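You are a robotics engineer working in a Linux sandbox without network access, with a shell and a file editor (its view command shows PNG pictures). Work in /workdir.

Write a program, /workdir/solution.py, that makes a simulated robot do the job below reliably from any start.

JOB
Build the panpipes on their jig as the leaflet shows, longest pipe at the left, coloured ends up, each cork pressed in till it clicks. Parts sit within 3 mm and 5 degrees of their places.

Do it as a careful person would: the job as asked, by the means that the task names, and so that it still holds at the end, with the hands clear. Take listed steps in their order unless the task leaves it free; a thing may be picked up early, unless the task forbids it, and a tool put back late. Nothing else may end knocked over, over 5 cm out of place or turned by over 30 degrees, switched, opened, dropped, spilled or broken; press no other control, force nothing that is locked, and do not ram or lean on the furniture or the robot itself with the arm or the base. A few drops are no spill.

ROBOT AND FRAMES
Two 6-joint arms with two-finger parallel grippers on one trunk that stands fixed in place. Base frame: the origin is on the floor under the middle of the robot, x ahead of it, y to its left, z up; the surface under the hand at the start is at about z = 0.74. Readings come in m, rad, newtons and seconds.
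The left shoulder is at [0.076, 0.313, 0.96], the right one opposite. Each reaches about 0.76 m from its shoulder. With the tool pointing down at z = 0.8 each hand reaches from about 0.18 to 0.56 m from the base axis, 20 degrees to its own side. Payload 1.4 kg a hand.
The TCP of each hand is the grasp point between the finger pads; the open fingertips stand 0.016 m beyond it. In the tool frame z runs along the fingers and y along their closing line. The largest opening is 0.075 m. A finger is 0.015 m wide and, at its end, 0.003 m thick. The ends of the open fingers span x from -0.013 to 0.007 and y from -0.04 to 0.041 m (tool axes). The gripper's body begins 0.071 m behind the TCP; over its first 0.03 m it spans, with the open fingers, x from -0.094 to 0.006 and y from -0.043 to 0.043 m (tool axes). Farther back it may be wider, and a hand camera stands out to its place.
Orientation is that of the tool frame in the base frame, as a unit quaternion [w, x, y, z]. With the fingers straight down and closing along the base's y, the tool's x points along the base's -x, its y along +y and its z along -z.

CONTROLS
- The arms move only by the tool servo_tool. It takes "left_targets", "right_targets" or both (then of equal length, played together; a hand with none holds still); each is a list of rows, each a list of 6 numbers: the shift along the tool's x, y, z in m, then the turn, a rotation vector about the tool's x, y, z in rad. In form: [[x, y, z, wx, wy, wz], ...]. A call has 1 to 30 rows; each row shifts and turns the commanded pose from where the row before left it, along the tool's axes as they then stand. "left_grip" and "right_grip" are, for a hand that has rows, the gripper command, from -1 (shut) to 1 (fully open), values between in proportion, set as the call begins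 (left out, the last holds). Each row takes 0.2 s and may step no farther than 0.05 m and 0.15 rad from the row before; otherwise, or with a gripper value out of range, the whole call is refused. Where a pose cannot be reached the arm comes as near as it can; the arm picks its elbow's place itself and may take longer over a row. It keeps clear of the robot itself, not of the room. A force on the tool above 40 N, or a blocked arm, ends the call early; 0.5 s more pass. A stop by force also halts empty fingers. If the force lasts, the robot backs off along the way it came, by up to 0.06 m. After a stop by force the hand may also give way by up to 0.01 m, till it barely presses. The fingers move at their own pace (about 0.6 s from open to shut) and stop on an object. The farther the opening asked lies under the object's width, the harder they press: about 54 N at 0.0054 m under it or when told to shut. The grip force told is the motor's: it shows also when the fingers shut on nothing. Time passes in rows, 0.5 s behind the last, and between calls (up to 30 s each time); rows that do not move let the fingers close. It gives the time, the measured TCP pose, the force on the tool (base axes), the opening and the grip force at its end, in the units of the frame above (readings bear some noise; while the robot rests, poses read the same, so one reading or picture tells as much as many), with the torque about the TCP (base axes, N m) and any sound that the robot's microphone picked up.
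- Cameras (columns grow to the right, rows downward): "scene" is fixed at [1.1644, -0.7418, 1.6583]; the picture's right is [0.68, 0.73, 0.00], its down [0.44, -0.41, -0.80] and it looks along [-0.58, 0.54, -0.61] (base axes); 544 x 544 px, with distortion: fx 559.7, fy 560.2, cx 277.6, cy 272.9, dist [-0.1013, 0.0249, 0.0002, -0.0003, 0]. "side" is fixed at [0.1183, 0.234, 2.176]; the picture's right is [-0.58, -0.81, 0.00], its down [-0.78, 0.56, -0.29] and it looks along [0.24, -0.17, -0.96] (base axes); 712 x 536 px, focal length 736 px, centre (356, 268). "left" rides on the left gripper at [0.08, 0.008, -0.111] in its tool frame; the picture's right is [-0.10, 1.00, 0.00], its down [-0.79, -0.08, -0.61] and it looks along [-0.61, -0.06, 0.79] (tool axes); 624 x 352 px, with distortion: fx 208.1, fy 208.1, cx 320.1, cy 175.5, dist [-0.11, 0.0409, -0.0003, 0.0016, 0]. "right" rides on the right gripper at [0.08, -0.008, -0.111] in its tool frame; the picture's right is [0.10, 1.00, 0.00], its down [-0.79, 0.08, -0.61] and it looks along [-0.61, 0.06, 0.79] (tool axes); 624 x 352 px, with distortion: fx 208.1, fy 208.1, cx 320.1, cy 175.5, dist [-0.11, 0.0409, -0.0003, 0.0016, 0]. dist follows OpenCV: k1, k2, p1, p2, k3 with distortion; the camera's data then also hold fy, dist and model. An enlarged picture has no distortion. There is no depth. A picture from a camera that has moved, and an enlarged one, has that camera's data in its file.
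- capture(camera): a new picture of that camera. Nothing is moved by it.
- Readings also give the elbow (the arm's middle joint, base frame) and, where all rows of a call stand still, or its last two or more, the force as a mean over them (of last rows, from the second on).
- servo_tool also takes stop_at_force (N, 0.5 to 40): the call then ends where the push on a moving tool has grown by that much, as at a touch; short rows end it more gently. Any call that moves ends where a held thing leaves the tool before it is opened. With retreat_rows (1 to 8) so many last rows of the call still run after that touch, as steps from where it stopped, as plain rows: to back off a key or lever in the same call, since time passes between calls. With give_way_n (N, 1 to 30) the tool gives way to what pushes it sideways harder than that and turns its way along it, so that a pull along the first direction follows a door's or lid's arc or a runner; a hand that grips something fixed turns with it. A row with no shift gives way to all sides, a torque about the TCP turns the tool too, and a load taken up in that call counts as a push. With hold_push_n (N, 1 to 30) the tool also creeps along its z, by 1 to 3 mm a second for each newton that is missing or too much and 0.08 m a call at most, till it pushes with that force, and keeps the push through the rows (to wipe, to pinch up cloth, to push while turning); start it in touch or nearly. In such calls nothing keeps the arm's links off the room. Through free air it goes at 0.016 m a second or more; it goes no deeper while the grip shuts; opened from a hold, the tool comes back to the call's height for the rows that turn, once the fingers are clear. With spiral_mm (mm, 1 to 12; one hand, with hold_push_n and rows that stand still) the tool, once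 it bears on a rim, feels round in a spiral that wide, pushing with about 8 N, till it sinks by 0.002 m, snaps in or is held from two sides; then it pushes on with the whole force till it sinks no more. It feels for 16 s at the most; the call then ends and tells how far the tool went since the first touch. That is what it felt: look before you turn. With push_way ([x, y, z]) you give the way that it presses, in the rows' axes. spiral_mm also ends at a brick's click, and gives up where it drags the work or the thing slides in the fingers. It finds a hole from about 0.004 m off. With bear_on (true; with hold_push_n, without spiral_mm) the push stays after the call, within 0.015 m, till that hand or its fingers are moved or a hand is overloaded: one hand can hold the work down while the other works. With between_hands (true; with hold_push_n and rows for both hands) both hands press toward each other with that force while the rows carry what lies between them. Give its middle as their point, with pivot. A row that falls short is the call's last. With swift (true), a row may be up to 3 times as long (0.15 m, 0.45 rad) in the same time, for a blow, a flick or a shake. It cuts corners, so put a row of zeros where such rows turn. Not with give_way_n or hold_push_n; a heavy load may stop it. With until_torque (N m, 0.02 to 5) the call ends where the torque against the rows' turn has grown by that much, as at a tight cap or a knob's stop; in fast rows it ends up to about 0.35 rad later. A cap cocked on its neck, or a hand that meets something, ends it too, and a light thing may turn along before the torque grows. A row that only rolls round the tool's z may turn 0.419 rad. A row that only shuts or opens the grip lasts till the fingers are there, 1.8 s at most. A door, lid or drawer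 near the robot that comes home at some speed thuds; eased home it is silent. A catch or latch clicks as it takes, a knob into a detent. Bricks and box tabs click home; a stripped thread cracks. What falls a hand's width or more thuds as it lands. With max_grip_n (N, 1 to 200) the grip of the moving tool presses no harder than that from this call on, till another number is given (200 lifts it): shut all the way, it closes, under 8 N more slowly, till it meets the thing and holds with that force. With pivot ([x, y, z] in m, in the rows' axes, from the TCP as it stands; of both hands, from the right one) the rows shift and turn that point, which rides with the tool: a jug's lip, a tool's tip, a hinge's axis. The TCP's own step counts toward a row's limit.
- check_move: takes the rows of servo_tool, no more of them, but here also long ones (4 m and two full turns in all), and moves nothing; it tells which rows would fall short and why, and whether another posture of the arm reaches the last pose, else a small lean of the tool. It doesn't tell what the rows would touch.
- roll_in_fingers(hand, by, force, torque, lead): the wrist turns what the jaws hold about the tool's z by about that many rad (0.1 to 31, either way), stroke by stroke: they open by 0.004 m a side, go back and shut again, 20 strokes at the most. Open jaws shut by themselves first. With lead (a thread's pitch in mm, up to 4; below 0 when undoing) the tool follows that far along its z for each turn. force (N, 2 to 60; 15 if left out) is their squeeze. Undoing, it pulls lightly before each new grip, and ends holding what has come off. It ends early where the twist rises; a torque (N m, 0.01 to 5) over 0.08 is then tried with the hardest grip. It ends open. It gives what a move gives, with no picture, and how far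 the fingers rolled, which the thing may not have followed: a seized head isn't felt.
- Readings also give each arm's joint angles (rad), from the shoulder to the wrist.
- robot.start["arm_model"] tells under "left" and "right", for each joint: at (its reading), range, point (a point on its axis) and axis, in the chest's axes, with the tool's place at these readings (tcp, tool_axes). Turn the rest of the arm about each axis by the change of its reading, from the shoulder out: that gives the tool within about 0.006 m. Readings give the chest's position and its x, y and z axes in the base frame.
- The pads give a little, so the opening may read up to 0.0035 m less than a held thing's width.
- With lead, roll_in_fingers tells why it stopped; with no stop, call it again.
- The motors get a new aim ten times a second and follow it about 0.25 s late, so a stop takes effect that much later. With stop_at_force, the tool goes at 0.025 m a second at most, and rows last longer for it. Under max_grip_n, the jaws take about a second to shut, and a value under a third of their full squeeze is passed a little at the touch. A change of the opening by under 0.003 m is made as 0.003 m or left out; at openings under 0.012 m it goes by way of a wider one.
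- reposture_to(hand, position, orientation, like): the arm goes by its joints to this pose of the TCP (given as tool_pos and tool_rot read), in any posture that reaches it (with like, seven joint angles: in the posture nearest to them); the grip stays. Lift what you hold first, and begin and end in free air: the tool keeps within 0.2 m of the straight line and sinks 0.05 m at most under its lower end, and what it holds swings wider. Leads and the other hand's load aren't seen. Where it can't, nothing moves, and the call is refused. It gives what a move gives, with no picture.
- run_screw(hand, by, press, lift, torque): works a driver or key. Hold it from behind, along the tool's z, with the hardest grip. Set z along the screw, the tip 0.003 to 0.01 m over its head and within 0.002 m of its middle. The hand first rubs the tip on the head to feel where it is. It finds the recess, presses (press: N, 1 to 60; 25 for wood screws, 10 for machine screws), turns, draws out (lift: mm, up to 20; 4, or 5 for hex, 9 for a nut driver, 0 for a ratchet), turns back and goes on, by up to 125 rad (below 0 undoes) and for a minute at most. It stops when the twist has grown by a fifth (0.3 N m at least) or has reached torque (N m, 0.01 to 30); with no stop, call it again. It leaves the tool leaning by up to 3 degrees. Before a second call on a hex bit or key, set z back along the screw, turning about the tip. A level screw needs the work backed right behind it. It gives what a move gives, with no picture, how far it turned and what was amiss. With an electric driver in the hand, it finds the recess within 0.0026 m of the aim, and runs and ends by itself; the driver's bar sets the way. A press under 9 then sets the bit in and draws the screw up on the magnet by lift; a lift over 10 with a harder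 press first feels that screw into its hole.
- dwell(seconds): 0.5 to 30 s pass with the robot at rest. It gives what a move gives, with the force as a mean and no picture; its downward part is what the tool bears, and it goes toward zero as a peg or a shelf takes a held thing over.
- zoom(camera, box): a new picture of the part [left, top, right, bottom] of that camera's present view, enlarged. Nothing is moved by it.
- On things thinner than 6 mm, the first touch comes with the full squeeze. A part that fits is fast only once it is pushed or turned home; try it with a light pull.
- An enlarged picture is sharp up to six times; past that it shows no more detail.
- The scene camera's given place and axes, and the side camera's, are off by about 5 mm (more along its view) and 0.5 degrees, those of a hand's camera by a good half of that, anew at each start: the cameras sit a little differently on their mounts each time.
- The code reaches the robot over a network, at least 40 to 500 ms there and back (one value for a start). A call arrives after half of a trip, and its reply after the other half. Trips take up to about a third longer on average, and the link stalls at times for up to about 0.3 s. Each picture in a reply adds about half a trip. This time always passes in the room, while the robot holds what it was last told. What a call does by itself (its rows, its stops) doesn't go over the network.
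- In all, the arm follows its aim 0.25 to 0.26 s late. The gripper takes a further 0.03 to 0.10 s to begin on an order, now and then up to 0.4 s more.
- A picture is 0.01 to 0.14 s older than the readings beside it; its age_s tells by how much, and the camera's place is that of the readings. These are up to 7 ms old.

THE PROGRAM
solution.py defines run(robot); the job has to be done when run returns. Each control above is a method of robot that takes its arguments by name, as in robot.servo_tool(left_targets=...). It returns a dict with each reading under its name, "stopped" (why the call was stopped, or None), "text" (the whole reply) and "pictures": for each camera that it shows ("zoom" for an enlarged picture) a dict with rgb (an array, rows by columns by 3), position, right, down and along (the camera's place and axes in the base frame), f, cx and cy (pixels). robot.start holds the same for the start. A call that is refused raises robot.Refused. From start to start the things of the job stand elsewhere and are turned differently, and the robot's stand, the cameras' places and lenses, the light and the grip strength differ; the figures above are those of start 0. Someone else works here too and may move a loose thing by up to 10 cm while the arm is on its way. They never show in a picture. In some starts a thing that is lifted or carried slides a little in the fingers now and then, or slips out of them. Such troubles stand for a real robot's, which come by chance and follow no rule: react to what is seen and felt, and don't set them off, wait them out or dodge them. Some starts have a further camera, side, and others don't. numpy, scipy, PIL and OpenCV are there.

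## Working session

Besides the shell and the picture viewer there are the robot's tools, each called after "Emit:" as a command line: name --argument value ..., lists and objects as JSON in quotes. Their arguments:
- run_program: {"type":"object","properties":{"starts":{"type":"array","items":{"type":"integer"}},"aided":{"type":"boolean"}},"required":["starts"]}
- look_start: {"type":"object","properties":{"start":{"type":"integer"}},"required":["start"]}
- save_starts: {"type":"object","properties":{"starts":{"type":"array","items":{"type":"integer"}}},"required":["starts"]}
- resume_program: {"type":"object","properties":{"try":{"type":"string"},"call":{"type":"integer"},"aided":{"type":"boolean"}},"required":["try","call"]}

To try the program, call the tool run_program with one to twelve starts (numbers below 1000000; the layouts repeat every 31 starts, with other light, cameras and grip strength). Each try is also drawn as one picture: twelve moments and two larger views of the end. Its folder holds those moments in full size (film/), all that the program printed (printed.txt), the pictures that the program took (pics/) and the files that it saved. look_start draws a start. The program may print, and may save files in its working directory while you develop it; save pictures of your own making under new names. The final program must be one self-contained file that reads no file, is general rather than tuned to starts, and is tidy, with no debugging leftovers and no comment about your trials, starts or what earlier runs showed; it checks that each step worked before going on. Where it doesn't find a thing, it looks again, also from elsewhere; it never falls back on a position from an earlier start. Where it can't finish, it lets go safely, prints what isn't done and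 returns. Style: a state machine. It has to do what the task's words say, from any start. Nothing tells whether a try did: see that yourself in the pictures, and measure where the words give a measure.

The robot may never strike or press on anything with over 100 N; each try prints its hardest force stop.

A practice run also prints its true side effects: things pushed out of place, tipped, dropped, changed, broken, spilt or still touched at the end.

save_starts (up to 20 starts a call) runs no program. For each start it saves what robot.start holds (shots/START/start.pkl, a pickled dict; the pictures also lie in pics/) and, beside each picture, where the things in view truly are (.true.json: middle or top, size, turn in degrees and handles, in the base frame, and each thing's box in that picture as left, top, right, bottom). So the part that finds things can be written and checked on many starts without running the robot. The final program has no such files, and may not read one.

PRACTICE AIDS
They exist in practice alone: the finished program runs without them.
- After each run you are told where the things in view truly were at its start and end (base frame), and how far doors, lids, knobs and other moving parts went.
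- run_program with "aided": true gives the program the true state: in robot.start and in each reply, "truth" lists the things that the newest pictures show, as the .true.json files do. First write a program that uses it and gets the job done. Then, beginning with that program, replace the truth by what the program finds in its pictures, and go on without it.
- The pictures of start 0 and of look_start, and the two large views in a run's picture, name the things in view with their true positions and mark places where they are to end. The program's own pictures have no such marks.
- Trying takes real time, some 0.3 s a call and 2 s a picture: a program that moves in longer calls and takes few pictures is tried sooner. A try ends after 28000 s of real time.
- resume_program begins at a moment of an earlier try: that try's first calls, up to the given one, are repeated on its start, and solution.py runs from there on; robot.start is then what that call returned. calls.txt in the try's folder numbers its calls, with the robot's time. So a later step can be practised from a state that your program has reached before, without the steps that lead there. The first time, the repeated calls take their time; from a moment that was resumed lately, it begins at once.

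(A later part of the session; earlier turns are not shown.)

Emit:
run_program --starts '[13,14,15,16,17,18,19,20,21]'

```text
start 13: the program ran to its end; ended at 21 s after 11 calls; force stops 0; side effects: none; picture: runs/020_start13/film.png
truly, at the start (base frame, m): plain band middle [0.324, 0.049, 0.748], turned 111.0 degrees; strap band middle [0.654, 0.081, 0.748], turned -115.0 degrees; cane pipe middle [0.469, 0.306, 0.838], turned -117.0 degrees; cane pipe middle [0.445, 0.26, 0.829], turned -117.0 degrees; cane pipe middle [0.493, 0.352, 0.821], turned -117.0 degrees; cane pipe middle [0.446, 0.376, 0.81], turned -117.0 degrees; cane pipe middle [0.399, 0.284, 0.804], turned -117.0 degrees; cane pipe middle [0.376, 0.354, 0.797], turned -117.0 degrees; cane pipe middle [0.353, 0.307, 0.792], turned -117.0 degrees; cane pipe middle [0.4, 0.4, 0.788], turned -117.0 degrees; tuning cork middle [0.419, -0.014, 0.749], turned -178.0 degrees; tuning cork middle [0.493, -0.11, 0.76], turned -90.0 degrees; tuning cork middle [0.473, -0.187, 0.749], turned 17.0 degrees; tuning cork middle [0.568, -0.009, 0.749], turned 24.0 degrees; tuning cork middle [0.517, -0.209, 0.749], turned 94.0 degrees; tuning cork middle [0.645, -0.077, 0.749], turned -24.0 degrees
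truly, at the end (base frame, m): plain band middle [0.324, 0.049, 0.748], turned 111.0 degrees; strap band middle [0.654, 0.081, 0.748], turned -115.0 degrees; cane pipe middle [0.469, 0.306, 0.838], turned -117.0 degrees; cane pipe middle [0.445, 0.26, 0.829], turned -117.0 degrees; cane pipe middle [0.493, 0.352, 0.821], turned -117.0 degrees; cane pipe middle [0.446, 0.376, 0.81], turned -117.0 degrees; cane pipe middle [0.399, 0.284, 0.804], turned -117.0 degrees; cane pipe middle [0.376, 0.354, 0.797], turned -117.0 degrees; cane pipe middle [0.353, 0.307, 0.792], turned -117.0 degrees; cane pipe middle [0.4, 0.4, 0.788], turned -117.0 degrees; tuning cork middle [0.419, -0.014, 0.749], turned -178.0 degrees; tuning cork middle [0.493, -0.11, 0.76], turned -90.0 degrees; tuning cork middle [0.473, -0.187, 0.749], turned 17.0 degrees; tuning cork middle [0.568, -0.009, 0.749], turned 24.0 degrees; tuning cork middle [0.517, -0.209, 0.749], turned 94.0 degrees; tuning cork middle [0.645, -0.077, 0.749], turned -24.0 degrees
calls 11 real 45s cpu 13s open 18 clicked 0

start 14: the program ran to its end; ended at 34 s after 16 calls; force stops 0; side effects: none; picture: runs/020_start14/film.png
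truly, at the start (base frame, m): plain band middle [0.569, 0.102, 0.748], turned -89.0 degrees; strap band middle [0.635, 0.152, 0.748], turned -87.0 degrees; cane pipe middle [0.421, 0.299, 0.838], turned -65.0 degrees; cane pipe middle [0.443, 0.252, 0.829], turned -65.0 degrees; cane pipe middle [0.4, 0.346, 0.821], turned -65.0 degrees; cane pipe middle [0.352, 0.324, 0.81], turned -65.0 degrees; cane pipe middle [0.396, 0.23, 0.804], turned -65.0 degrees; cane pipe middle [0.327, 0.255, 0.797], turned -65.0 degrees; cane pipe middle [0.349, 0.208, 0.792], turned -65.0 degrees; cane pipe middle [0.305, 0.303, 0.788], turned -65.0 degrees; tuning cork middle [0.372, -0.128, 0.76], turned -79.0 degrees; tuning cork middle [0.38, -0.174, 0.76], turned -79.0 degrees; tuning cork middle [0.443, -0.281, 0.749], turned 53.0 degrees; tuning cork middle [0.418, -0.119, 0.76], turned -79.0 degrees; tuning cork middle [0.5, -0.299, 0.749], turned -41.0 degrees; tuning cork middle [0.597, -0.109, 0.749], turned -37.0 degrees
truly, at the end (base frame, m): plain band middle [0.569, 0.102, 0.748], turned -89.0 degrees; strap band middle [0.635, 0.152, 0.748], turned -87.0 degrees; cane pipe middle [0.421, 0.299, 0.838], turned -65.0 degrees; cane pipe middle [0.443, 0.252, 0.829], turned -65.0 degrees; cane pipe middle [0.4, 0.346, 0.821], turned -65.0 degrees; cane pipe middle [0.352, 0.324, 0.81], turned -65.0 degrees; cane pipe middle [0.396, 0.23, 0.804], turned -65.0 degrees; cane pipe middle [0.327, 0.255, 0.797], turned -65.0 degrees; cane pipe middle [0.349, 0.208, 0.792], turned -65.0 degrees; cane pipe middle [0.305, 0.303, 0.788], turned -65.0 degrees; tuning cork middle [0.372, -0.128, 0.76], turned -79.0 degrees; tuning cork middle [0.38, -0.174, 0.76], turned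 -79.0 degrees; tuning cork middle [0.443, -0.281, 0.749], turned 53.0 degrees; tuning cork middle [0.418, -0.119, 0.76], turned -79.0 degrees; tuning cork middle [0.5, -0.299, 0.749], turned -41.0 degrees; tuning cork middle [0.597, -0.109, 0.749], turned -37.0 degrees
calls 16 real 64s cpu 16s open 18 clicked 0

start 15: the program ran to its end; ended at 21 s after 11 calls; force stops 0; side effects: none; picture: runs/020_start15/film.png
truly, at the start (base frame, m): plain band middle [0.549, -0.021, 0.748], turned -83.0 degrees; strap band middle [0.64, -0.22, 0.748], turned 92.0 degrees; cane pipe middle [0.615, 0.232, 0.838], turned -104.0 degrees; cane pipe middle [0.602, 0.182, 0.829], turned -104.0 degrees; cane pipe middle [0.628, 0.283, 0.821], turned -104.0 degrees; cane pipe middle [0.577, 0.295, 0.81], turned -104.0 degrees; cane pipe middle [0.552, 0.195, 0.804], turned -104.0 degrees; cane pipe middle [0.514, 0.258, 0.797], turned -104.0 degrees; cane pipe middle [0.502, 0.207, 0.792], turned -104.0 degrees; cane pipe middle [0.527, 0.308, 0.788], turned -104.0 degrees; tuning cork middle [0.403, -0.159, 0.749], turned -157.0 degrees; tuning cork middle [0.386, -0.281, 0.749], turned -68.0 degrees; tuning cork middle [0.379, -0.343, 0.749], turned -11.0 degrees; tuning cork middle [0.488, -0.181, 0.749], turned -159.0 degrees; tuning cork middle [0.506, -0.355, 0.749], turned 68.0 degrees; tuning cork middle [0.571, -0.193, 0.749], turned -112.0 degrees
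truly, at the end (base frame, m): plain band middle [0.549, -0.021, 0.748], turned -83.0 degrees; strap band middle [0.64, -0.22, 0.748], turned 92.0 degrees; cane pipe middle [0.615, 0.232, 0.838], turned -104.0 degrees; cane pipe middle [0.602, 0.182, 0.829], turned -104.0 degrees; cane pipe middle [0.628, 0.283, 0.821], turned -104.0 degrees; cane pipe middle [0.577, 0.295, 0.81], turned -104.0 degrees; cane pipe middle [0.552, 0.195, 0.804], turned -104.0 degrees; cane pipe middle [0.514, 0.258, 0.797], turned -104.0 degrees; cane pipe middle [0.502, 0.207, 0.792], turned -104.0 degrees; cane pipe middle [0.527, 0.308, 0.788], turned -104.0 degrees; tuning cork middle [0.403, -0.159, 0.749], turned -157.0 degrees; tuning cork middle [0.386, -0.281, 0.749], turned -68.0 degrees; tuning cork middle [0.379, -0.343, 0.749], turned -11.0 degrees; tuning cork middle [0.488, -0.181, 0.749], turned -159.0 degrees; tuning cork middle [0.506, -0.355, 0.749], turned 68.0 degrees; tuning cork middle [0.571, -0.193, 0.749], turned -112.0 degrees
calls 11 real 54s cpu 15s open 18 clicked 0

start 16: the program ran to its end; ended at 21 s after 11 calls; force stops 0; side effects: none; picture: runs/020_start16/film.png
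truly, at the start (base frame, m): plain band middle [0.333, 0.018, 0.748], turned 47.0 degrees; strap band middle [0.6, 0.022, 0.748], turned -72.0 degrees; cane pipe middle [0.44, 0.27, 0.838], turned -87.0 degrees; cane pipe middle [0.443, 0.218, 0.829], turned -87.0 degrees; cane pipe middle [0.438, 0.322, 0.821], turned -87.0 degrees; cane pipe middle [0.386, 0.319, 0.81], turned -87.0 degrees; cane pipe middle [0.391, 0.215, 0.804], turned -87.0 degrees; cane pipe middle [0.337, 0.265, 0.797], turned -87.0 degrees; cane pipe middle [0.339, 0.213, 0.792], turned -87.0 degrees; cane pipe middle [0.334, 0.316, 0.788], turned -87.0 degrees; tuning cork middle [0.481, -0.185, 0.76], turned -78.0 degrees; tuning cork middle [0.359, -0.206, 0.749], turned 113.0 degrees; tuning cork middle [0.395, -0.263, 0.749], turned 94.0 degrees; tuning cork middle [0.527, -0.175, 0.76], turned -78.0 degrees; tuning cork middle [0.491, -0.325, 0.749], turned 1.0 degrees; tuning cork middle [0.573, -0.165, 0.76], turned -78.0 degrees
truly, at the end (base frame, m): plain band middle [0.333, 0.018, 0.748], turned 47.0 degrees; strap band middle [0.6, 0.022, 0.748], turned -72.0 degrees; cane pipe middle [0.44, 0.27, 0.838], turned -87.0 degrees; cane pipe middle [0.443, 0.218, 0.829], turned -87.0 degrees; cane pipe middle [0.438, 0.322, 0.821], turned -87.0 degrees; cane pipe middle [0.386, 0.319, 0.81], turned -87.0 degrees; cane pipe middle [0.391, 0.215, 0.804], turned -87.0 degrees; cane pipe middle [0.337, 0.265, 0.797], turned -87.0 degrees; cane pipe middle [0.339, 0.213, 0.792], turned -87.0 degrees; cane pipe middle [0.334, 0.316, 0.788], turned -87.0 degrees; tuning cork middle [0.481, -0.185, 0.76], turned -78.0 degrees; tuning cork middle [0.359, -0.206, 0.749], turned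 113.0 degrees; tuning cork middle [0.395, -0.263, 0.749], turned 94.0 degrees; tuning cork middle [0.527, -0.175, 0.76], turned -78.0 degrees; tuning cork middle [0.491, -0.325, 0.749], turned 1.0 degrees; tuning cork middle [0.573, -0.165, 0.76], turned -78.0 degrees
calls 11 real 52s cpu 14s open 18 clicked 0

start 17: the program ran to its end; ended at 24 s after 11 calls; force stops 0; side effects: none; picture: runs/020_start17/film.png
truly, at the start (base frame, m): plain band middle [0.37, 0.125, 0.748], turned 86.0 degrees; strap band middle [0.633, 0.126, 0.748], turned -93.0 degrees; cane pipe middle [0.576, 0.335, 0.838], turned -105.0 degrees; cane pipe middle [0.563, 0.284, 0.829], turned -105.0 degrees; cane pipe middle [0.59, 0.385, 0.821], turned -105.0 degrees; cane pipe middle [0.539, 0.398, 0.81], turned -105.0 degrees; cane pipe middle [0.513, 0.298, 0.804], turned -105.0 degrees; cane pipe middle [0.476, 0.361, 0.797], turned -105.0 degrees; cane pipe middle [0.463, 0.311, 0.792], turned -105.0 degrees; cane pipe middle [0.489, 0.411, 0.788], turned -105.0 degrees; tuning cork middle [0.448, -0.1, 0.749], turned 39.0 degrees; tuning cork middle [0.429, -0.158, 0.749], turned 142.0 degrees; tuning cork middle [0.476, -0.282, 0.749], turned -20.0 degrees; tuning cork middle [0.528, -0.111, 0.76], turned -85.0 degrees; tuning cork middle [0.546, -0.277, 0.749], turned -29.0 degrees; tuning cork middle [0.569, -0.076, 0.749], turned 174.0 degrees
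truly, at the end (base frame, m): plain band middle [0.37, 0.125, 0.748], turned 86.0 degrees; strap band middle [0.633, 0.126, 0.748], turned -93.0 degrees; cane pipe middle [0.576, 0.335, 0.838], turned -105.0 degrees; cane pipe middle [0.563, 0.284, 0.829], turned -105.0 degrees; cane pipe middle [0.59, 0.385, 0.821], turned -105.0 degrees; cane pipe middle [0.539, 0.398, 0.81], turned -105.0 degrees; cane pipe middle [0.513, 0.298, 0.804], turned -105.0 degrees; cane pipe middle [0.476, 0.361, 0.797], turned -105.0 degrees; cane pipe middle [0.463, 0.311, 0.792], turned -105.0 degrees; cane pipe middle [0.489, 0.411, 0.788], turned -105.0 degrees; tuning cork middle [0.448, -0.1, 0.749], turned 39.0 degrees; tuning cork middle [0.429, -0.158, 0.749], turned 142.0 degrees; tuning cork middle [0.476, -0.282, 0.749], turned -20.0 degrees; tuning cork middle [0.528, -0.111, 0.76], turned -85.0 degrees; tuning cork middle [0.546, -0.277, 0.749], turned -29.0 degrees; tuning cork middle [0.569, -0.076, 0.749], turned 174.0 degrees
calls 11 real 54s cpu 15s open 18 clicked 0

start 18: the program ran to its end; ended at 20 s after 11 calls; force stops 0; side effects: none; picture: runs/020_start18/film.png
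truly, at the start (base frame, m): plain band middle [0.677, 0.045, 0.748], turned 75.0 degrees; strap band middle [0.575, -0.008, 0.748], turned -76.0 degrees; cane pipe middle [0.534, 0.294, 0.838], turned -120.0 degrees; cane pipe middle [0.508, 0.249, 0.829], turned -120.0 degrees; cane pipe middle [0.56, 0.339, 0.821], turned -120.0 degrees; cane pipe middle [0.516, 0.365, 0.81], turned -120.0 degrees; cane pipe middle [0.463, 0.276, 0.804], turned -120.0 degrees; cane pipe middle [0.444, 0.347, 0.797], turned -120.0 degrees; cane pipe middle [0.418, 0.302, 0.792], turned -120.0 degrees; cane pipe middle [0.471, 0.392, 0.788], turned -120.0 degrees; tuning cork middle [0.482, -0.107, 0.749], turned 12.0 degrees; tuning cork middle [0.434, -0.215, 0.76], turned -90.0 degrees; tuning cork middle [0.428, -0.312, 0.749], turned 171.0 degrees; tuning cork middle [0.481, -0.168, 0.76], turned -90.0 degrees; tuning cork middle [0.481, -0.262, 0.76], turned -90.0 degrees; tuning cork middle [0.598, -0.155, 0.749], turned -174.0 degrees
truly, at the end (base frame, m): plain band middle [0.677, 0.045, 0.748], turned 75.0 degrees; strap band middle [0.575, -0.008, 0.748], turned -76.0 degrees; cane pipe middle [0.534, 0.294, 0.838], turned -120.0 degrees; cane pipe middle [0.508, 0.249, 0.829], turned -120.0 degrees; cane pipe middle [0.56, 0.339, 0.821], turned -120.0 degrees; cane pipe middle [0.516, 0.365, 0.81], turned -120.0 degrees; cane pipe middle [0.463, 0.276, 0.804], turned -120.0 degrees; cane pipe middle [0.444, 0.347, 0.797], turned -120.0 degrees; cane pipe middle [0.418, 0.302, 0.792], turned -120.0 degrees; cane pipe middle [0.471, 0.392, 0.788], turned -120.0 degrees; tuning cork middle [0.482, -0.107, 0.749], turned 12.0 degrees; tuning cork middle [0.434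, -0.215, 0.76], turned -90.0 degrees; tuning cork middle [0.428, -0.312, 0.749], turned 171.0 degrees; tuning cork middle [0.481, -0.168, 0.76], turned -90.0 degrees; tuning cork middle [0.481, -0.262, 0.76], turned -90.0 degrees; tuning cork middle [0.598, -0.155, 0.749], turned -174.0 degrees
calls 11 real 50s cpu 15s open 18 clicked 0

start 19: the program ran to its end; ended at 27 s after 14 calls; force stops 0; side effects: none; picture: runs/020_start19/film.png
truly, at the start (base frame, m): plain band middle [0.569, 0.024, 0.748], turned -95.0 degrees; strap band middle [0.651, -0.016, 0.748], turned -108.0 degrees; cane pipe middle [0.472, 0.356, 0.838], turned -89.0 degrees; cane pipe middle [0.474, 0.304, 0.829], turned -89.0 degrees; cane pipe middle [0.471, 0.408, 0.821], turned -89.0 degrees; cane pipe middle [0.419, 0.407, 0.81], turned -89.0 degrees; cane pipe middle [0.422, 0.303, 0.804], turned -89.0 degrees; cane pipe middle [0.368, 0.354, 0.797], turned -89.0 degrees; cane pipe middle [0.37, 0.302, 0.792], turned -89.0 degrees; cane pipe middle [0.367, 0.406, 0.788], turned -89.0 degrees; tuning cork middle [0.388, -0.026, 0.749], turned 10.0 degrees; tuning cork middle [0.457, -0.218, 0.76], turned -73.0 degrees; tuning cork middle [0.382, -0.199, 0.749], turned -25.0 degrees; tuning cork middle [0.51, -0.062, 0.749], turned -156.0 degrees; tuning cork middle [0.515, -0.249, 0.76], turned -73.0 degrees; tuning cork middle [0.533, -0.146, 0.76], turned -73.0 degrees
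truly, at the end (base frame, m): plain band middle [0.569, 0.024, 0.748], turned -95.0 degrees; strap band middle [0.651, -0.016, 0.748], turned -108.0 degrees; cane pipe middle [0.472, 0.356, 0.838], turned -89.0 degrees; cane pipe middle [0.474, 0.304, 0.829], turned -89.0 degrees; cane pipe middle [0.471, 0.408, 0.821], turned -89.0 degrees; cane pipe middle [0.419, 0.407, 0.81], turned -89.0 degrees; cane pipe middle [0.422, 0.303, 0.804], turned -89.0 degrees; cane pipe middle [0.368, 0.354, 0.797], turned -89.0 degrees; cane pipe middle [0.37, 0.302, 0.792], turned -89.0 degrees; cane pipe middle [0.367, 0.406, 0.788], turned -89.0 degrees; tuning cork middle [0.388, -0.026, 0.749], turned 10.0 degrees; tuning cork middle [0.457, -0.218, 0.76], turned -73.0 degrees; tuning cork middle [0.382, -0.199, 0.749], turned -25.0 degrees; tuning cork middle [0.51, -0.062, 0.749], turned -156.0 degrees; tuning cork middle [0.515, -0.249, 0.76], turned -73.0 degrees; tuning cork middle [0.533, -0.146, 0.76], turned -73.0 degrees
calls 14 real 56s cpu 14s open 18 clicked 0

start 20: the program ran to its end; ended at 75 s after 29 calls; force stops 0; side effects: none; picture: runs/020_start20/film.png
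truly, at the start (base frame, m): plain band middle [0.255, 0.194, 0.748], turned -108.0 degrees; strap band middle [0.322, -0.047, 0.748], turned -107.0 degrees; cane pipe middle [0.599, 0.316, 0.838], turned -86.0 degrees; cane pipe middle [0.602, 0.265, 0.829], turned -86.0 degrees; cane pipe middle [0.595, 0.368, 0.821], turned -86.0 degrees; cane pipe middle [0.543, 0.365, 0.81], turned -86.0 degrees; cane pipe middle [0.55, 0.261, 0.804], turned -86.0 degrees; cane pipe middle [0.495, 0.31, 0.797], turned -86.0 degrees; cane pipe middle [0.498, 0.258, 0.792], turned -86.0 degrees; cane pipe middle [0.492, 0.362, 0.788], turned -86.0 degrees; tuning cork middle [0.414, -0.068, 0.749], turned 161.0 degrees; tuning cork middle [0.443, -0.21, 0.76], turned -90.0 degrees; tuning cork middle [0.391, -0.232, 0.749], turned -63.0 degrees; tuning cork middle [0.478, -0.109, 0.749], turned 11.0 degrees; tuning cork middle [0.481, -0.289, 0.749], turned 103.0 degrees; tuning cork middle [0.529, -0.083, 0.749], turned 125.0 degrees
truly, at the end (base frame, m): plain band middle [0.255, 0.194, 0.748], turned -108.0 degrees; strap band middle [0.322, -0.047, 0.748], turned -107.0 degrees; cane pipe middle [0.599, 0.316, 0.838], turned -86.0 degrees; cane pipe middle [0.602, 0.265, 0.829], turned -86.0 degrees; cane pipe middle [0.595, 0.368, 0.821], turned -86.0 degrees; cane pipe middle [0.543, 0.365, 0.81], turned -86.0 degrees; cane pipe middle [0.55, 0.261, 0.804], turned -86.0 degrees; cane pipe middle [0.495, 0.31, 0.797], turned -86.0 degrees; cane pipe middle [0.498, 0.258, 0.792], turned -86.0 degrees; cane pipe middle [0.492, 0.362, 0.788], turned -86.0 degrees; tuning cork middle [0.414, -0.068, 0.749], turned 161.0 degrees; tuning cork middle [0.443, -0.21,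 0.76], turned -90.0 degrees; tuning cork middle [0.391, -0.232, 0.749], turned -63.0 degrees; tuning cork middle [0.478, -0.109, 0.749], turned 11.0 degrees; tuning cork middle [0.481, -0.289, 0.749], turned 103.0 degrees; tuning cork middle [0.529, -0.083, 0.749], turned 125.0 degrees
calls 29 real 86s cpu 17s open 18 clicked 0
10 search plain band

start 21: the program ran to its end; ended at 19 s after 11 calls; force stops 0; side effects: none; picture: runs/020_start21/film.png
truly, at the start (base frame, m): plain band middle [0.602, 0.05, 0.748], turned -180.0 degrees; strap band middle [0.4, 0.137, 0.748], turned -94.0 degrees; cane pipe middle [0.571, 0.323, 0.838], turned -95.0 degrees; cane pipe middle [0.567, 0.271, 0.829], turned -95.0 degrees; cane pipe middle [0.576, 0.375, 0.821], turned -95.0 degrees; cane pipe middle [0.525, 0.38, 0.81], turned -95.0 degrees; cane pipe middle [0.515, 0.276, 0.804], turned -95.0 degrees; cane pipe middle [0.468, 0.333, 0.797], turned -95.0 degrees; cane pipe middle [0.463, 0.281, 0.792], turned -95.0 degrees; cane pipe middle [0.473, 0.385, 0.788], turned -95.0 degrees; tuning cork middle [0.393, -0.138, 0.749], turned 33.0 degrees; tuning cork middle [0.401, -0.184, 0.749], turned 79.0 degrees; tuning cork middle [0.383, -0.239, 0.749], turned 141.0 degrees; tuning cork middle [0.471, -0.085, 0.749], turned -117.0 degrees; tuning cork middle [0.467, -0.28, 0.749], turned 102.0 degrees; tuning cork middle [0.567, -0.109, 0.749], turned 77.0 degrees
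truly, at the end (base frame, m): plain band middle [0.602, 0.05, 0.748], turned -180.0 degrees; strap band middle [0.4, 0.137, 0.748], turned -94.0 degrees; cane pipe middle [0.571, 0.323, 0.838], turned -95.0 degrees; cane pipe middle [0.567, 0.271, 0.829], turned -95.0 degrees; cane pipe middle [0.576, 0.375, 0.821], turned -95.0 degrees; cane pipe middle [0.525, 0.38, 0.81], turned -95.0 degrees; cane pipe middle [0.515, 0.276, 0.804], turned -95.0 degrees; cane pipe middle [0.468, 0.333, 0.797], turned -95.0 degrees; cane pipe middle [0.463, 0.281, 0.792], turned -95.0 degrees; cane pipe middle [0.473, 0.385, 0.788], turned -95.0 degrees; tuning cork middle [0.393, -0.138, 0.749], turned 33.0 degrees; tuning cork middle [0.401, -0.184, 0.749], turned 79.0 degrees; tuning cork middle [0.383, -0.239, 0.749], turned 141.0 degrees; tuning cork middle [0.471, -0.085, 0.749], turned -117.0 degrees; tuning cork middle [0.467, -0.28, 0.749], turned 102.0 degrees; tuning cork middle [0.567, -0.109, 0.749], turned 77.0 degrees
calls 11 real 51s cpu 15s open 18 clicked 0
```

Emit:
run_program --starts '[22,23,24,25,26,27,28,29,30]'

```text
start 22: the program ran to its end; ended at 21 s after 11 calls; force stops 0; side effects: none; picture: runs/021_start22/film.png
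truly, at the start (base frame, m): plain band middle [0.623, -0.001, 0.748], turned 73.0 degrees; strap band middle [0.393, -0.022, 0.748], turned -115.0 degrees; cane pipe middle [0.465, 0.294, 0.838], turned -95.0 degrees; cane pipe middle [0.461, 0.242, 0.829], turned -95.0 degrees; cane pipe middle [0.47, 0.346, 0.821], turned -95.0 degrees; cane pipe middle [0.418, 0.35, 0.81], turned -95.0 degrees; cane pipe middle [0.409, 0.247, 0.804], turned -95.0 degrees; cane pipe middle [0.362, 0.303, 0.797], turned -95.0 degrees; cane pipe middle [0.357, 0.251, 0.792], turned -95.0 degrees; cane pipe middle [0.366, 0.355, 0.788], turned -95.0 degrees; tuning cork middle [0.446, -0.174, 0.749], turned 173.0 degrees; tuning cork middle [0.493, -0.21, 0.76], turned -90.0 degrees; tuning cork middle [0.397, -0.268, 0.749], turned 118.0 degrees; tuning cork middle [0.528, -0.126, 0.749], turned 114.0 degrees; tuning cork middle [0.54, -0.257, 0.76], turned -90.0 degrees; tuning cork middle [0.627, -0.179, 0.749], turned 175.0 degrees
truly, at the end (base frame, m): plain band middle [0.623, -0.001, 0.748], turned 73.0 degrees; strap band middle [0.393, -0.022, 0.748], turned -115.0 degrees; cane pipe middle [0.465, 0.294, 0.838], turned -95.0 degrees; cane pipe middle [0.461, 0.242, 0.829], turned -95.0 degrees; cane pipe middle [0.47, 0.346, 0.821], turned -95.0 degrees; cane pipe middle [0.418, 0.35, 0.81], turned -95.0 degrees; cane pipe middle [0.409, 0.247, 0.804], turned -95.0 degrees; cane pipe middle [0.362, 0.303, 0.797], turned -95.0 degrees; cane pipe middle [0.357, 0.251, 0.792], turned -95.0 degrees; cane pipe middle [0.366, 0.355, 0.788], turned -95.0 degrees; tuning cork middle [0.446, -0.174, 0.749], turned 173.0 degrees; tuning cork middle [0.493, -0.21, 0.76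], turned -90.0 degrees; tuning cork middle [0.397, -0.268, 0.749], turned 118.0 degrees; tuning cork middle [0.528, -0.126, 0.749], turned 114.0 degrees; tuning cork middle [0.54, -0.257, 0.76], turned -90.0 degrees; tuning cork middle [0.627, -0.179, 0.749], turned 175.0 degrees
calls 11 real 48s cpu 13s open 18 clicked 0

start 23: the program ran to its end; ended at 142 s after 47 calls; force stops 0; side effects: none; picture: runs/021_start23/film.png
truly, at the start (base frame, m): plain band middle [0.702, 0.351, 0.748], turned 64.0 degrees; strap band middle [0.59, 0.04, 0.748], turned -92.0 degrees; cane pipe middle [0.565, 0.284, 0.838], turned -87.0 degrees; cane pipe middle [0.569, 0.233, 0.829], turned -87.0 degrees; cane pipe middle [0.562, 0.336, 0.821], turned -87.0 degrees; cane pipe middle [0.51, 0.333, 0.81], turned -87.0 degrees; cane pipe middle [0.517, 0.229, 0.804], turned -87.0 degrees; cane pipe middle [0.462, 0.278, 0.797], turned -87.0 degrees; cane pipe middle [0.465, 0.226, 0.792], turned -87.0 degrees; cane pipe middle [0.458, 0.33, 0.788], turned -87.0 degrees; tuning cork middle [0.449, -0.128, 0.749], turned -21.0 degrees; tuning cork middle [0.422, -0.189, 0.749], turned 9.0 degrees; tuning cork middle [0.429, -0.23, 0.749], turned 170.0 degrees; tuning cork middle [0.54, -0.163, 0.76], turned -90.0 degrees; tuning cork middle [0.559, -0.291, 0.749], turned 32.0 degrees; tuning cork middle [0.619, -0.115, 0.749], turned -160.0 degrees
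truly, at the end (base frame, m): plain band middle [0.702, 0.351, 0.748], turned 64.0 degrees; strap band middle [0.59, 0.04, 0.748], turned -92.0 degrees; cane pipe middle [0.565, 0.284, 0.838], turned -87.0 degrees; cane pipe middle [0.569, 0.233, 0.829], turned -87.0 degrees; cane pipe middle [0.562, 0.336, 0.821], turned -87.0 degrees; cane pipe middle [0.51, 0.333, 0.81], turned -87.0 degrees; cane pipe middle [0.517, 0.229, 0.804], turned -87.0 degrees; cane pipe middle [0.462, 0.278, 0.797], turned -87.0 degrees; cane pipe middle [0.465, 0.226, 0.792], turned -87.0 degrees; cane pipe middle [0.458, 0.33, 0.788], turned -87.0 degrees; tuning cork middle [0.449, -0.128, 0.749], turned -21.0 degrees; tuning cork middle [0.422, -0.189, 0.749], turned 9.0 degrees; tuning cork middle [0.429, -0.23, 0.749], turned 170.0 degrees; tuning cork middle [0.54, -0.163, 0.76], turned -90.0 degrees; tuning cork middle [0.559, -0.291, 0.749], turned 32.0 degrees; tuning cork middle [0.619, -0.115, 0.749], turned -160.0 degrees
calls 47 real 131s cpu 19s open 18 clicked 0
10 search plain band

start 24: the program ran to its end; ended at 21 s after 11 calls; force stops 0; side effects: none; picture: runs/021_start24/film.png
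truly, at the start (base frame, m): plain band middle [0.545, 0.064, 0.748], turned -90.0 degrees; strap band middle [0.617, 0.048, 0.748], turned 81.0 degrees; cane pipe middle [0.548, 0.327, 0.838], turned -82.0 degrees; cane pipe middle [0.555, 0.276, 0.829], turned -82.0 degrees; cane pipe middle [0.54, 0.379, 0.821], turned -82.0 degrees; cane pipe middle [0.489, 0.372, 0.81], turned -82.0 degrees; cane pipe middle [0.503, 0.269, 0.804], turned -82.0 degrees; cane pipe middle [0.445, 0.313, 0.797], turned -82.0 degrees; cane pipe middle [0.452, 0.261, 0.792], turned -82.0 degrees; cane pipe middle [0.437, 0.364, 0.788], turned -82.0 degrees; tuning cork middle [0.378, -0.121, 0.749], turned 45.0 degrees; tuning cork middle [0.384, -0.168, 0.749], turned -49.0 degrees; tuning cork middle [0.432, -0.281, 0.749], turned -115.0 degrees; tuning cork middle [0.484, -0.136, 0.76], turned -88.0 degrees; tuning cork middle [0.47, -0.304, 0.749], turned -122.0 degrees; tuning cork middle [0.52, -0.106, 0.749], turned 91.0 degrees
truly, at the end (base frame, m): plain band middle [0.545, 0.064, 0.748], turned -90.0 degrees; strap band middle [0.617, 0.048, 0.748], turned 81.0 degrees; cane pipe middle [0.548, 0.327, 0.838], turned -82.0 degrees; cane pipe middle [0.555, 0.276, 0.829], turned -82.0 degrees; cane pipe middle [0.54, 0.379, 0.821], turned -82.0 degrees; cane pipe middle [0.489, 0.372, 0.81], turned -82.0 degrees; cane pipe middle [0.503, 0.269, 0.804], turned -82.0 degrees; cane pipe middle [0.445, 0.313, 0.797], turned -82.0 degrees; cane pipe middle [0.452, 0.261, 0.792], turned -82.0 degrees; cane pipe middle [0.437, 0.364, 0.788], turned -82.0 degrees; tuning cork middle [0.378, -0.121, 0.749], turned 45.0 degrees; tuning cork middle [0.384, -0.168, 0.749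], turned -49.0 degrees; tuning cork middle [0.432, -0.281, 0.749], turned -115.0 degrees; tuning cork middle [0.484, -0.136, 0.76], turned -88.0 degrees; tuning cork middle [0.47, -0.304, 0.749], turned -122.0 degrees; tuning cork middle [0.52, -0.106, 0.749], turned 91.0 degrees
calls 11 real 53s cpu 15s open 18 clicked 0

start 25: the program ran to its end; ended at 18 s after 11 calls; force stops 0; side effects: none; picture: runs/021_start25/film.png
truly, at the start (base frame, m): plain band middle [0.545, -0.038, 0.748], turned -88.0 degrees; strap band middle [0.645, -0.031, 0.748], turned 101.0 degrees; cane pipe middle [0.554, 0.26, 0.838], turned -80.0 degrees; cane pipe middle [0.563, 0.209, 0.829], turned -80.0 degrees; cane pipe middle [0.545, 0.311, 0.821], turned -80.0 degrees; cane pipe middle [0.494, 0.302, 0.81], turned -80.0 degrees; cane pipe middle [0.512, 0.2, 0.804], turned -80.0 degrees; cane pipe middle [0.452, 0.242, 0.797], turned -80.0 degrees; cane pipe middle [0.461, 0.191, 0.792], turned -80.0 degrees; cane pipe middle [0.443, 0.293, 0.788], turned -80.0 degrees; tuning cork middle [0.406, -0.19, 0.749], turned 91.0 degrees; tuning cork middle [0.386, -0.282, 0.749], turned -89.0 degrees; tuning cork middle [0.422, -0.333, 0.749], turned -79.0 degrees; tuning cork middle [0.482, -0.161, 0.749], turned 87.0 degrees; tuning cork middle [0.49, -0.307, 0.76], turned -90.0 degrees; tuning cork middle [0.584, -0.244, 0.749], turned -89.0 degrees
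truly, at the end (base frame, m): plain band middle [0.545, -0.038, 0.748], turned -88.0 degrees; strap band middle [0.645, -0.031, 0.748], turned 101.0 degrees; cane pipe middle [0.554, 0.26, 0.838], turned -80.0 degrees; cane pipe middle [0.563, 0.209, 0.829], turned -80.0 degrees; cane pipe middle [0.545, 0.311, 0.821], turned -80.0 degrees; cane pipe middle [0.494, 0.302, 0.81], turned -80.0 degrees; cane pipe middle [0.512, 0.2, 0.804], turned -80.0 degrees; cane pipe middle [0.452, 0.242, 0.797], turned -80.0 degrees; cane pipe middle [0.461, 0.191, 0.792], turned -80.0 degrees; cane pipe middle [0.443, 0.293, 0.788], turned -80.0 degrees; tuning cork middle [0.406, -0.19, 0.749], turned 91.0 degrees; tuning cork middle [0.386, -0.282, 0.749], turned -89.0 degrees; tuning cork middle [0.422, -0.333, 0.749], turned -79.0 degrees; tuning cork middle [0.482, -0.161, 0.749], turned 87.0 degrees; tuning cork middle [0.49, -0.307, 0.76], turned -90.0 degrees; tuning cork middle [0.584, -0.244, 0.749], turned -89.0 degrees
calls 11 real 46s cpu 14s open 18 clicked 0

start 26: the program ran to its end; ended at 19 s after 11 calls; force stops 0; side effects: none; picture: runs/021_start26/film.png
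truly, at the start (base frame, m): plain band middle [0.36, 0.169, 0.748], turned -100.0 degrees; strap band middle [0.55, 0.141, 0.748], turned 92.0 degrees; cane pipe middle [0.408, 0.415, 0.838], turned -83.0 degrees; cane pipe middle [0.415, 0.363, 0.829], turned -83.0 degrees; cane pipe middle [0.402, 0.467, 0.821], turned -83.0 degrees; cane pipe middle [0.35, 0.46, 0.81], turned -83.0 degrees; cane pipe middle [0.363, 0.357, 0.804], turned -83.0 degrees; cane pipe middle [0.305, 0.402, 0.797], turned -83.0 degrees; cane pipe middle [0.311, 0.351, 0.792], turned -83.0 degrees; cane pipe middle [0.299, 0.454, 0.788], turned -83.0 degrees; tuning cork middle [0.378, -0.009, 0.749], turned -103.0 degrees; tuning cork middle [0.387, -0.102, 0.749], turned 42.0 degrees; tuning cork middle [0.443, -0.157, 0.76], turned -90.0 degrees; tuning cork middle [0.49, -0.063, 0.76], turned -90.0 degrees; tuning cork middle [0.506, -0.19, 0.749], turned -58.0 degrees; tuning cork middle [0.589, -0.012, 0.749], turned 98.0 degrees
truly, at the end (base frame, m): plain band middle [0.36, 0.169, 0.748], turned -100.0 degrees; strap band middle [0.55, 0.141, 0.748], turned 92.0 degrees; cane pipe middle [0.408, 0.415, 0.838], turned -83.0 degrees; cane pipe middle [0.415, 0.363, 0.829], turned -83.0 degrees; cane pipe middle [0.402, 0.467, 0.821], turned -83.0 degrees; cane pipe middle [0.35, 0.46, 0.81], turned -83.0 degrees; cane pipe middle [0.363, 0.357, 0.804], turned -83.0 degrees; cane pipe middle [0.305, 0.402, 0.797], turned -83.0 degrees; cane pipe middle [0.311, 0.351, 0.792], turned -83.0 degrees; cane pipe middle [0.299, 0.454, 0.788], turned -83.0 degrees; tuning cork middle [0.378, -0.009, 0.749], turned -103.0 degrees; tuning cork middle [0.387, -0.102, 0.749], turned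 42.0 degrees; tuning cork middle [0.443, -0.157, 0.76], turned -90.0 degrees; tuning cork middle [0.49, -0.063, 0.76], turned -90.0 degrees; tuning cork middle [0.506, -0.19, 0.749], turned -58.0 degrees; tuning cork middle [0.589, -0.012, 0.749], turned 98.0 degrees
calls 11 real 40s cpu 13s open 18 clicked 0

start 27: the program ran to its end; ended at 22 s after 11 calls; force stops 0; side effects: none; picture: runs/021_start27/film.png
truly, at the start (base frame, m): plain band middle [0.319, 0.11, 0.748], turned 60.0 degrees; strap band middle [0.611, 0.102, 0.748], turned -103.0 degrees; cane pipe middle [0.543, 0.33, 0.838], turned -91.0 degrees; cane pipe middle [0.543, 0.278, 0.829], turned -91.0 degrees; cane pipe middle [0.544, 0.382, 0.821], turned -91.0 degrees; cane pipe middle [0.492, 0.383, 0.81], turned -91.0 degrees; cane pipe middle [0.491, 0.279, 0.804], turned -91.0 degrees; cane pipe middle [0.439, 0.332, 0.797], turned -91.0 degrees; cane pipe middle [0.439, 0.28, 0.792], turned -91.0 degrees; cane pipe middle [0.44, 0.384, 0.788], turned -91.0 degrees; tuning cork middle [0.446, -0.082, 0.749], turned -17.0 degrees; tuning cork middle [0.385, -0.176, 0.749], turned 28.0 degrees; tuning cork middle [0.443, -0.246, 0.749], turned 4.0 degrees; tuning cork middle [0.51, -0.075, 0.749], turned 61.0 degrees; tuning cork middle [0.482, -0.269, 0.749], turned -115.0 degrees; tuning cork middle [0.559, -0.076, 0.749], turned -175.0 degrees
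truly, at the end (base frame, m): plain band middle [0.319, 0.11, 0.748], turned 60.0 degrees; strap band middle [0.611, 0.102, 0.748], turned -103.0 degrees; cane pipe middle [0.543, 0.33, 0.838], turned -91.0 degrees; cane pipe middle [0.543, 0.278, 0.829], turned -91.0 degrees; cane pipe middle [0.544, 0.382, 0.821], turned -91.0 degrees; cane pipe middle [0.492, 0.383, 0.81], turned -91.0 degrees; cane pipe middle [0.491, 0.279, 0.804], turned -91.0 degrees; cane pipe middle [0.439, 0.332, 0.797], turned -91.0 degrees; cane pipe middle [0.439, 0.28, 0.792], turned -91.0 degrees; cane pipe middle [0.44, 0.384, 0.788], turned -91.0 degrees; tuning cork middle [0.446, -0.082, 0.749], turned -17.0 degrees; tuning cork middle [0.385, -0.176, 0.749], turned 28.0 degrees; tuning cork middle [0.443, -0.246, 0.749], turned 4.0 degrees; tuning cork middle [0.51, -0.075, 0.749], turned 61.0 degrees; tuning cork middle [0.482, -0.269, 0.749], turned -115.0 degrees; tuning cork middle [0.559, -0.076, 0.749], turned -175.0 degrees
calls 11 real 40s cpu 14s open 18 clicked 0

start 28: the program ran to its end; ended at 18 s after 11 calls; force stops 0; side effects: none; picture: runs/021_start28/film.png
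truly, at the start (base frame, m): plain band middle [0.37, 0.01, 0.748], turned -104.0 degrees; strap band middle [0.678, 0.152, 0.748], turned -117.0 degrees; cane pipe middle [0.502, 0.33, 0.838], turned -56.0 degrees; cane pipe middle [0.531, 0.287, 0.829], turned -56.0 degrees; cane pipe middle [0.474, 0.374, 0.821], turned -56.0 degrees; cane pipe middle [0.43, 0.345, 0.81], turned -56.0 degrees; cane pipe middle [0.488, 0.258, 0.804], turned -56.0 degrees; cane pipe middle [0.416, 0.273, 0.797], turned -56.0 degrees; cane pipe middle [0.445, 0.229, 0.792], turned -56.0 degrees; cane pipe middle [0.387, 0.316, 0.788], turned -56.0 degrees; tuning cork middle [0.463, -0.084, 0.749], turned -102.0 degrees; tuning cork middle [0.493, -0.21, 0.76], turned -90.0 degrees; tuning cork middle [0.459, -0.26, 0.749], turned -178.0 degrees; tuning cork middle [0.577, -0.131, 0.749], turned 50.0 degrees; tuning cork middle [0.54, -0.257, 0.76], turned -90.0 degrees; tuning cork middle [0.636, -0.111, 0.749], turned 25.0 degrees
truly, at the end (base frame, m): plain band middle [0.37, 0.01, 0.748], turned -104.0 degrees; strap band middle [0.678, 0.152, 0.748], turned -117.0 degrees; cane pipe middle [0.502, 0.33, 0.838], turned -56.0 degrees; cane pipe middle [0.531, 0.287, 0.829], turned -56.0 degrees; cane pipe middle [0.474, 0.374, 0.821], turned -56.0 degrees; cane pipe middle [0.43, 0.345, 0.81], turned -56.0 degrees; cane pipe middle [0.488, 0.258, 0.804], turned -56.0 degrees; cane pipe middle [0.416, 0.273, 0.797], turned -56.0 degrees; cane pipe middle [0.445, 0.229, 0.792], turned -56.0 degrees; cane pipe middle [0.387, 0.316, 0.788], turned -56.0 degrees; tuning cork middle [0.463, -0.084, 0.749], turned -102.0 degrees; tuning cork middle [0.493, -0.21, 0.76],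 turned -90.0 degrees; tuning cork middle [0.459, -0.26, 0.749], turned -178.0 degrees; tuning cork middle [0.577, -0.131, 0.749], turned 50.0 degrees; tuning cork middle [0.54, -0.257, 0.76], turned -90.0 degrees; tuning cork middle [0.636, -0.111, 0.749], turned 25.0 degrees
calls 11 real 48s cpu 14s open 18 clicked 0

start 29: the program ran to its end; ended at 17 s after 11 calls; force stops 0; side effects: none; picture: runs/021_start29/film.png
truly, at the start (base frame, m): plain band middle [0.529, -0.029, 0.748], turned -93.0 degrees; strap band middle [0.62, 0.008, 0.748], turned -101.0 degrees; cane pipe middle [0.629, 0.266, 0.838], turned -74.0 degrees; cane pipe middle [0.643, 0.216, 0.829], turned -74.0 degrees; cane pipe middle [0.615, 0.316, 0.821], turned -74.0 degrees; cane pipe middle [0.565, 0.302, 0.81], turned -74.0 degrees; cane pipe middle [0.593, 0.202, 0.804], turned -74.0 degrees; cane pipe middle [0.529, 0.238, 0.797], turned -74.0 degrees; cane pipe middle [0.543, 0.188, 0.792], turned -74.0 degrees; cane pipe middle [0.515, 0.288, 0.788], turned -74.0 degrees; tuning cork middle [0.443, -0.155, 0.75], turned 145.0 degrees; tuning cork middle [0.404, -0.249, 0.749], turned -153.0 degrees; tuning cork middle [0.443, -0.307, 0.76], turned -90.0 degrees; tuning cork middle [0.49, -0.213, 0.76], turned -90.0 degrees; tuning cork middle [0.476, -0.347, 0.749], turned 21.0 degrees; tuning cork middle [0.575, -0.193, 0.749], turned 161.0 degrees
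truly, at the end (base frame, m): plain band middle [0.529, -0.029, 0.748], turned -93.0 degrees; strap band middle [0.62, 0.008, 0.748], turned -101.0 degrees; cane pipe middle [0.629, 0.266, 0.838], turned -74.0 degrees; cane pipe middle [0.643, 0.216, 0.829], turned -74.0 degrees; cane pipe middle [0.615, 0.316, 0.821], turned -74.0 degrees; cane pipe middle [0.565, 0.302, 0.81], turned -74.0 degrees; cane pipe middle [0.593, 0.202, 0.804], turned -74.0 degrees; cane pipe middle [0.529, 0.238, 0.797], turned -74.0 degrees; cane pipe middle [0.543, 0.188, 0.792], turned -74.0 degrees; cane pipe middle [0.515, 0.288, 0.788], turned -74.0 degrees; tuning cork middle [0.443, -0.155, 0.75], turned 145.0 degrees; tuning cork middle [0.404, -0.249, 0.749], turned -153.0 degrees; tuning cork middle [0.443, -0.307, 0.76], turned -90.0 degrees; tuning cork middle [0.49, -0.213, 0.76], turned -90.0 degrees; tuning cork middle [0.476, -0.347, 0.749], turned 21.0 degrees; tuning cork middle [0.575, -0.193, 0.749], turned 161.0 degrees
calls 11 real 48s cpu 14s open 18 clicked 0

start 30: the program ran to its end; ended at 94 s after 35 calls; force stops 0; side effects: none; picture: runs/021_start30/film.png
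truly, at the start (base frame, m): plain band middle [0.25, 0.292, 0.748], turned -98.0 degrees; strap band middle [0.566, 0.141, 0.748], turned 61.0 degrees; cane pipe middle [0.567, 0.347, 0.838], turned -104.0 degrees; cane pipe middle [0.554, 0.296, 0.829], turned -104.0 degrees; cane pipe middle [0.579, 0.397, 0.821], turned -104.0 degrees; cane pipe middle [0.529, 0.41, 0.81], turned -104.0 degrees; cane pipe middle [0.504, 0.309, 0.804], turned -104.0 degrees; cane pipe middle [0.466, 0.372, 0.797], turned -104.0 degrees; cane pipe middle [0.453, 0.321, 0.792], turned -104.0 degrees; cane pipe middle [0.478, 0.422, 0.788], turned -104.0 degrees; tuning cork middle [0.438, -0.107, 0.76], turned -99.0 degrees; tuning cork middle [0.431, -0.154, 0.76], turned -99.0 degrees; tuning cork middle [0.424, -0.2, 0.76], turned -99.0 degrees; tuning cork middle [0.484, -0.115, 0.76], turned -99.0 degrees; tuning cork middle [0.469, -0.289, 0.749], turned 122.0 degrees; tuning cork middle [0.591, -0.119, 0.749], turned 129.0 degrees
truly, at the end (base frame, m): plain band middle [0.25, 0.292, 0.748], turned -98.0 degrees; strap band middle [0.566, 0.141, 0.748], turned 61.0 degrees; cane pipe middle [0.567, 0.347, 0.838], turned -104.0 degrees; cane pipe middle [0.554, 0.296, 0.829], turned -104.0 degrees; cane pipe middle [0.579, 0.397, 0.821], turned -104.0 degrees; cane pipe middle [0.529, 0.41, 0.81], turned -104.0 degrees; cane pipe middle [0.504, 0.309, 0.804], turned -104.0 degrees; cane pipe middle [0.466, 0.372, 0.797], turned -104.0 degrees; cane pipe middle [0.453, 0.321, 0.792], turned -104.0 degrees; cane pipe middle [0.478, 0.422, 0.788], turned -104.0 degrees; tuning cork middle [0.438, -0.107, 0.76], turned -99.0 degrees; tuning cork middle [0.431, -0.154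, 0.76], turned -99.0 degrees; tuning cork middle [0.424, -0.2, 0.76], turned -99.0 degrees; tuning cork middle [0.484, -0.115, 0.76], turned -99.0 degrees; tuning cork middle [0.469, -0.289, 0.749], turned 122.0 degrees; tuning cork middle [0.591, -0.119, 0.749], turned 129.0 degrees
calls 35 real 99s cpu 16s open 18 clicked 0
10 search plain band
```

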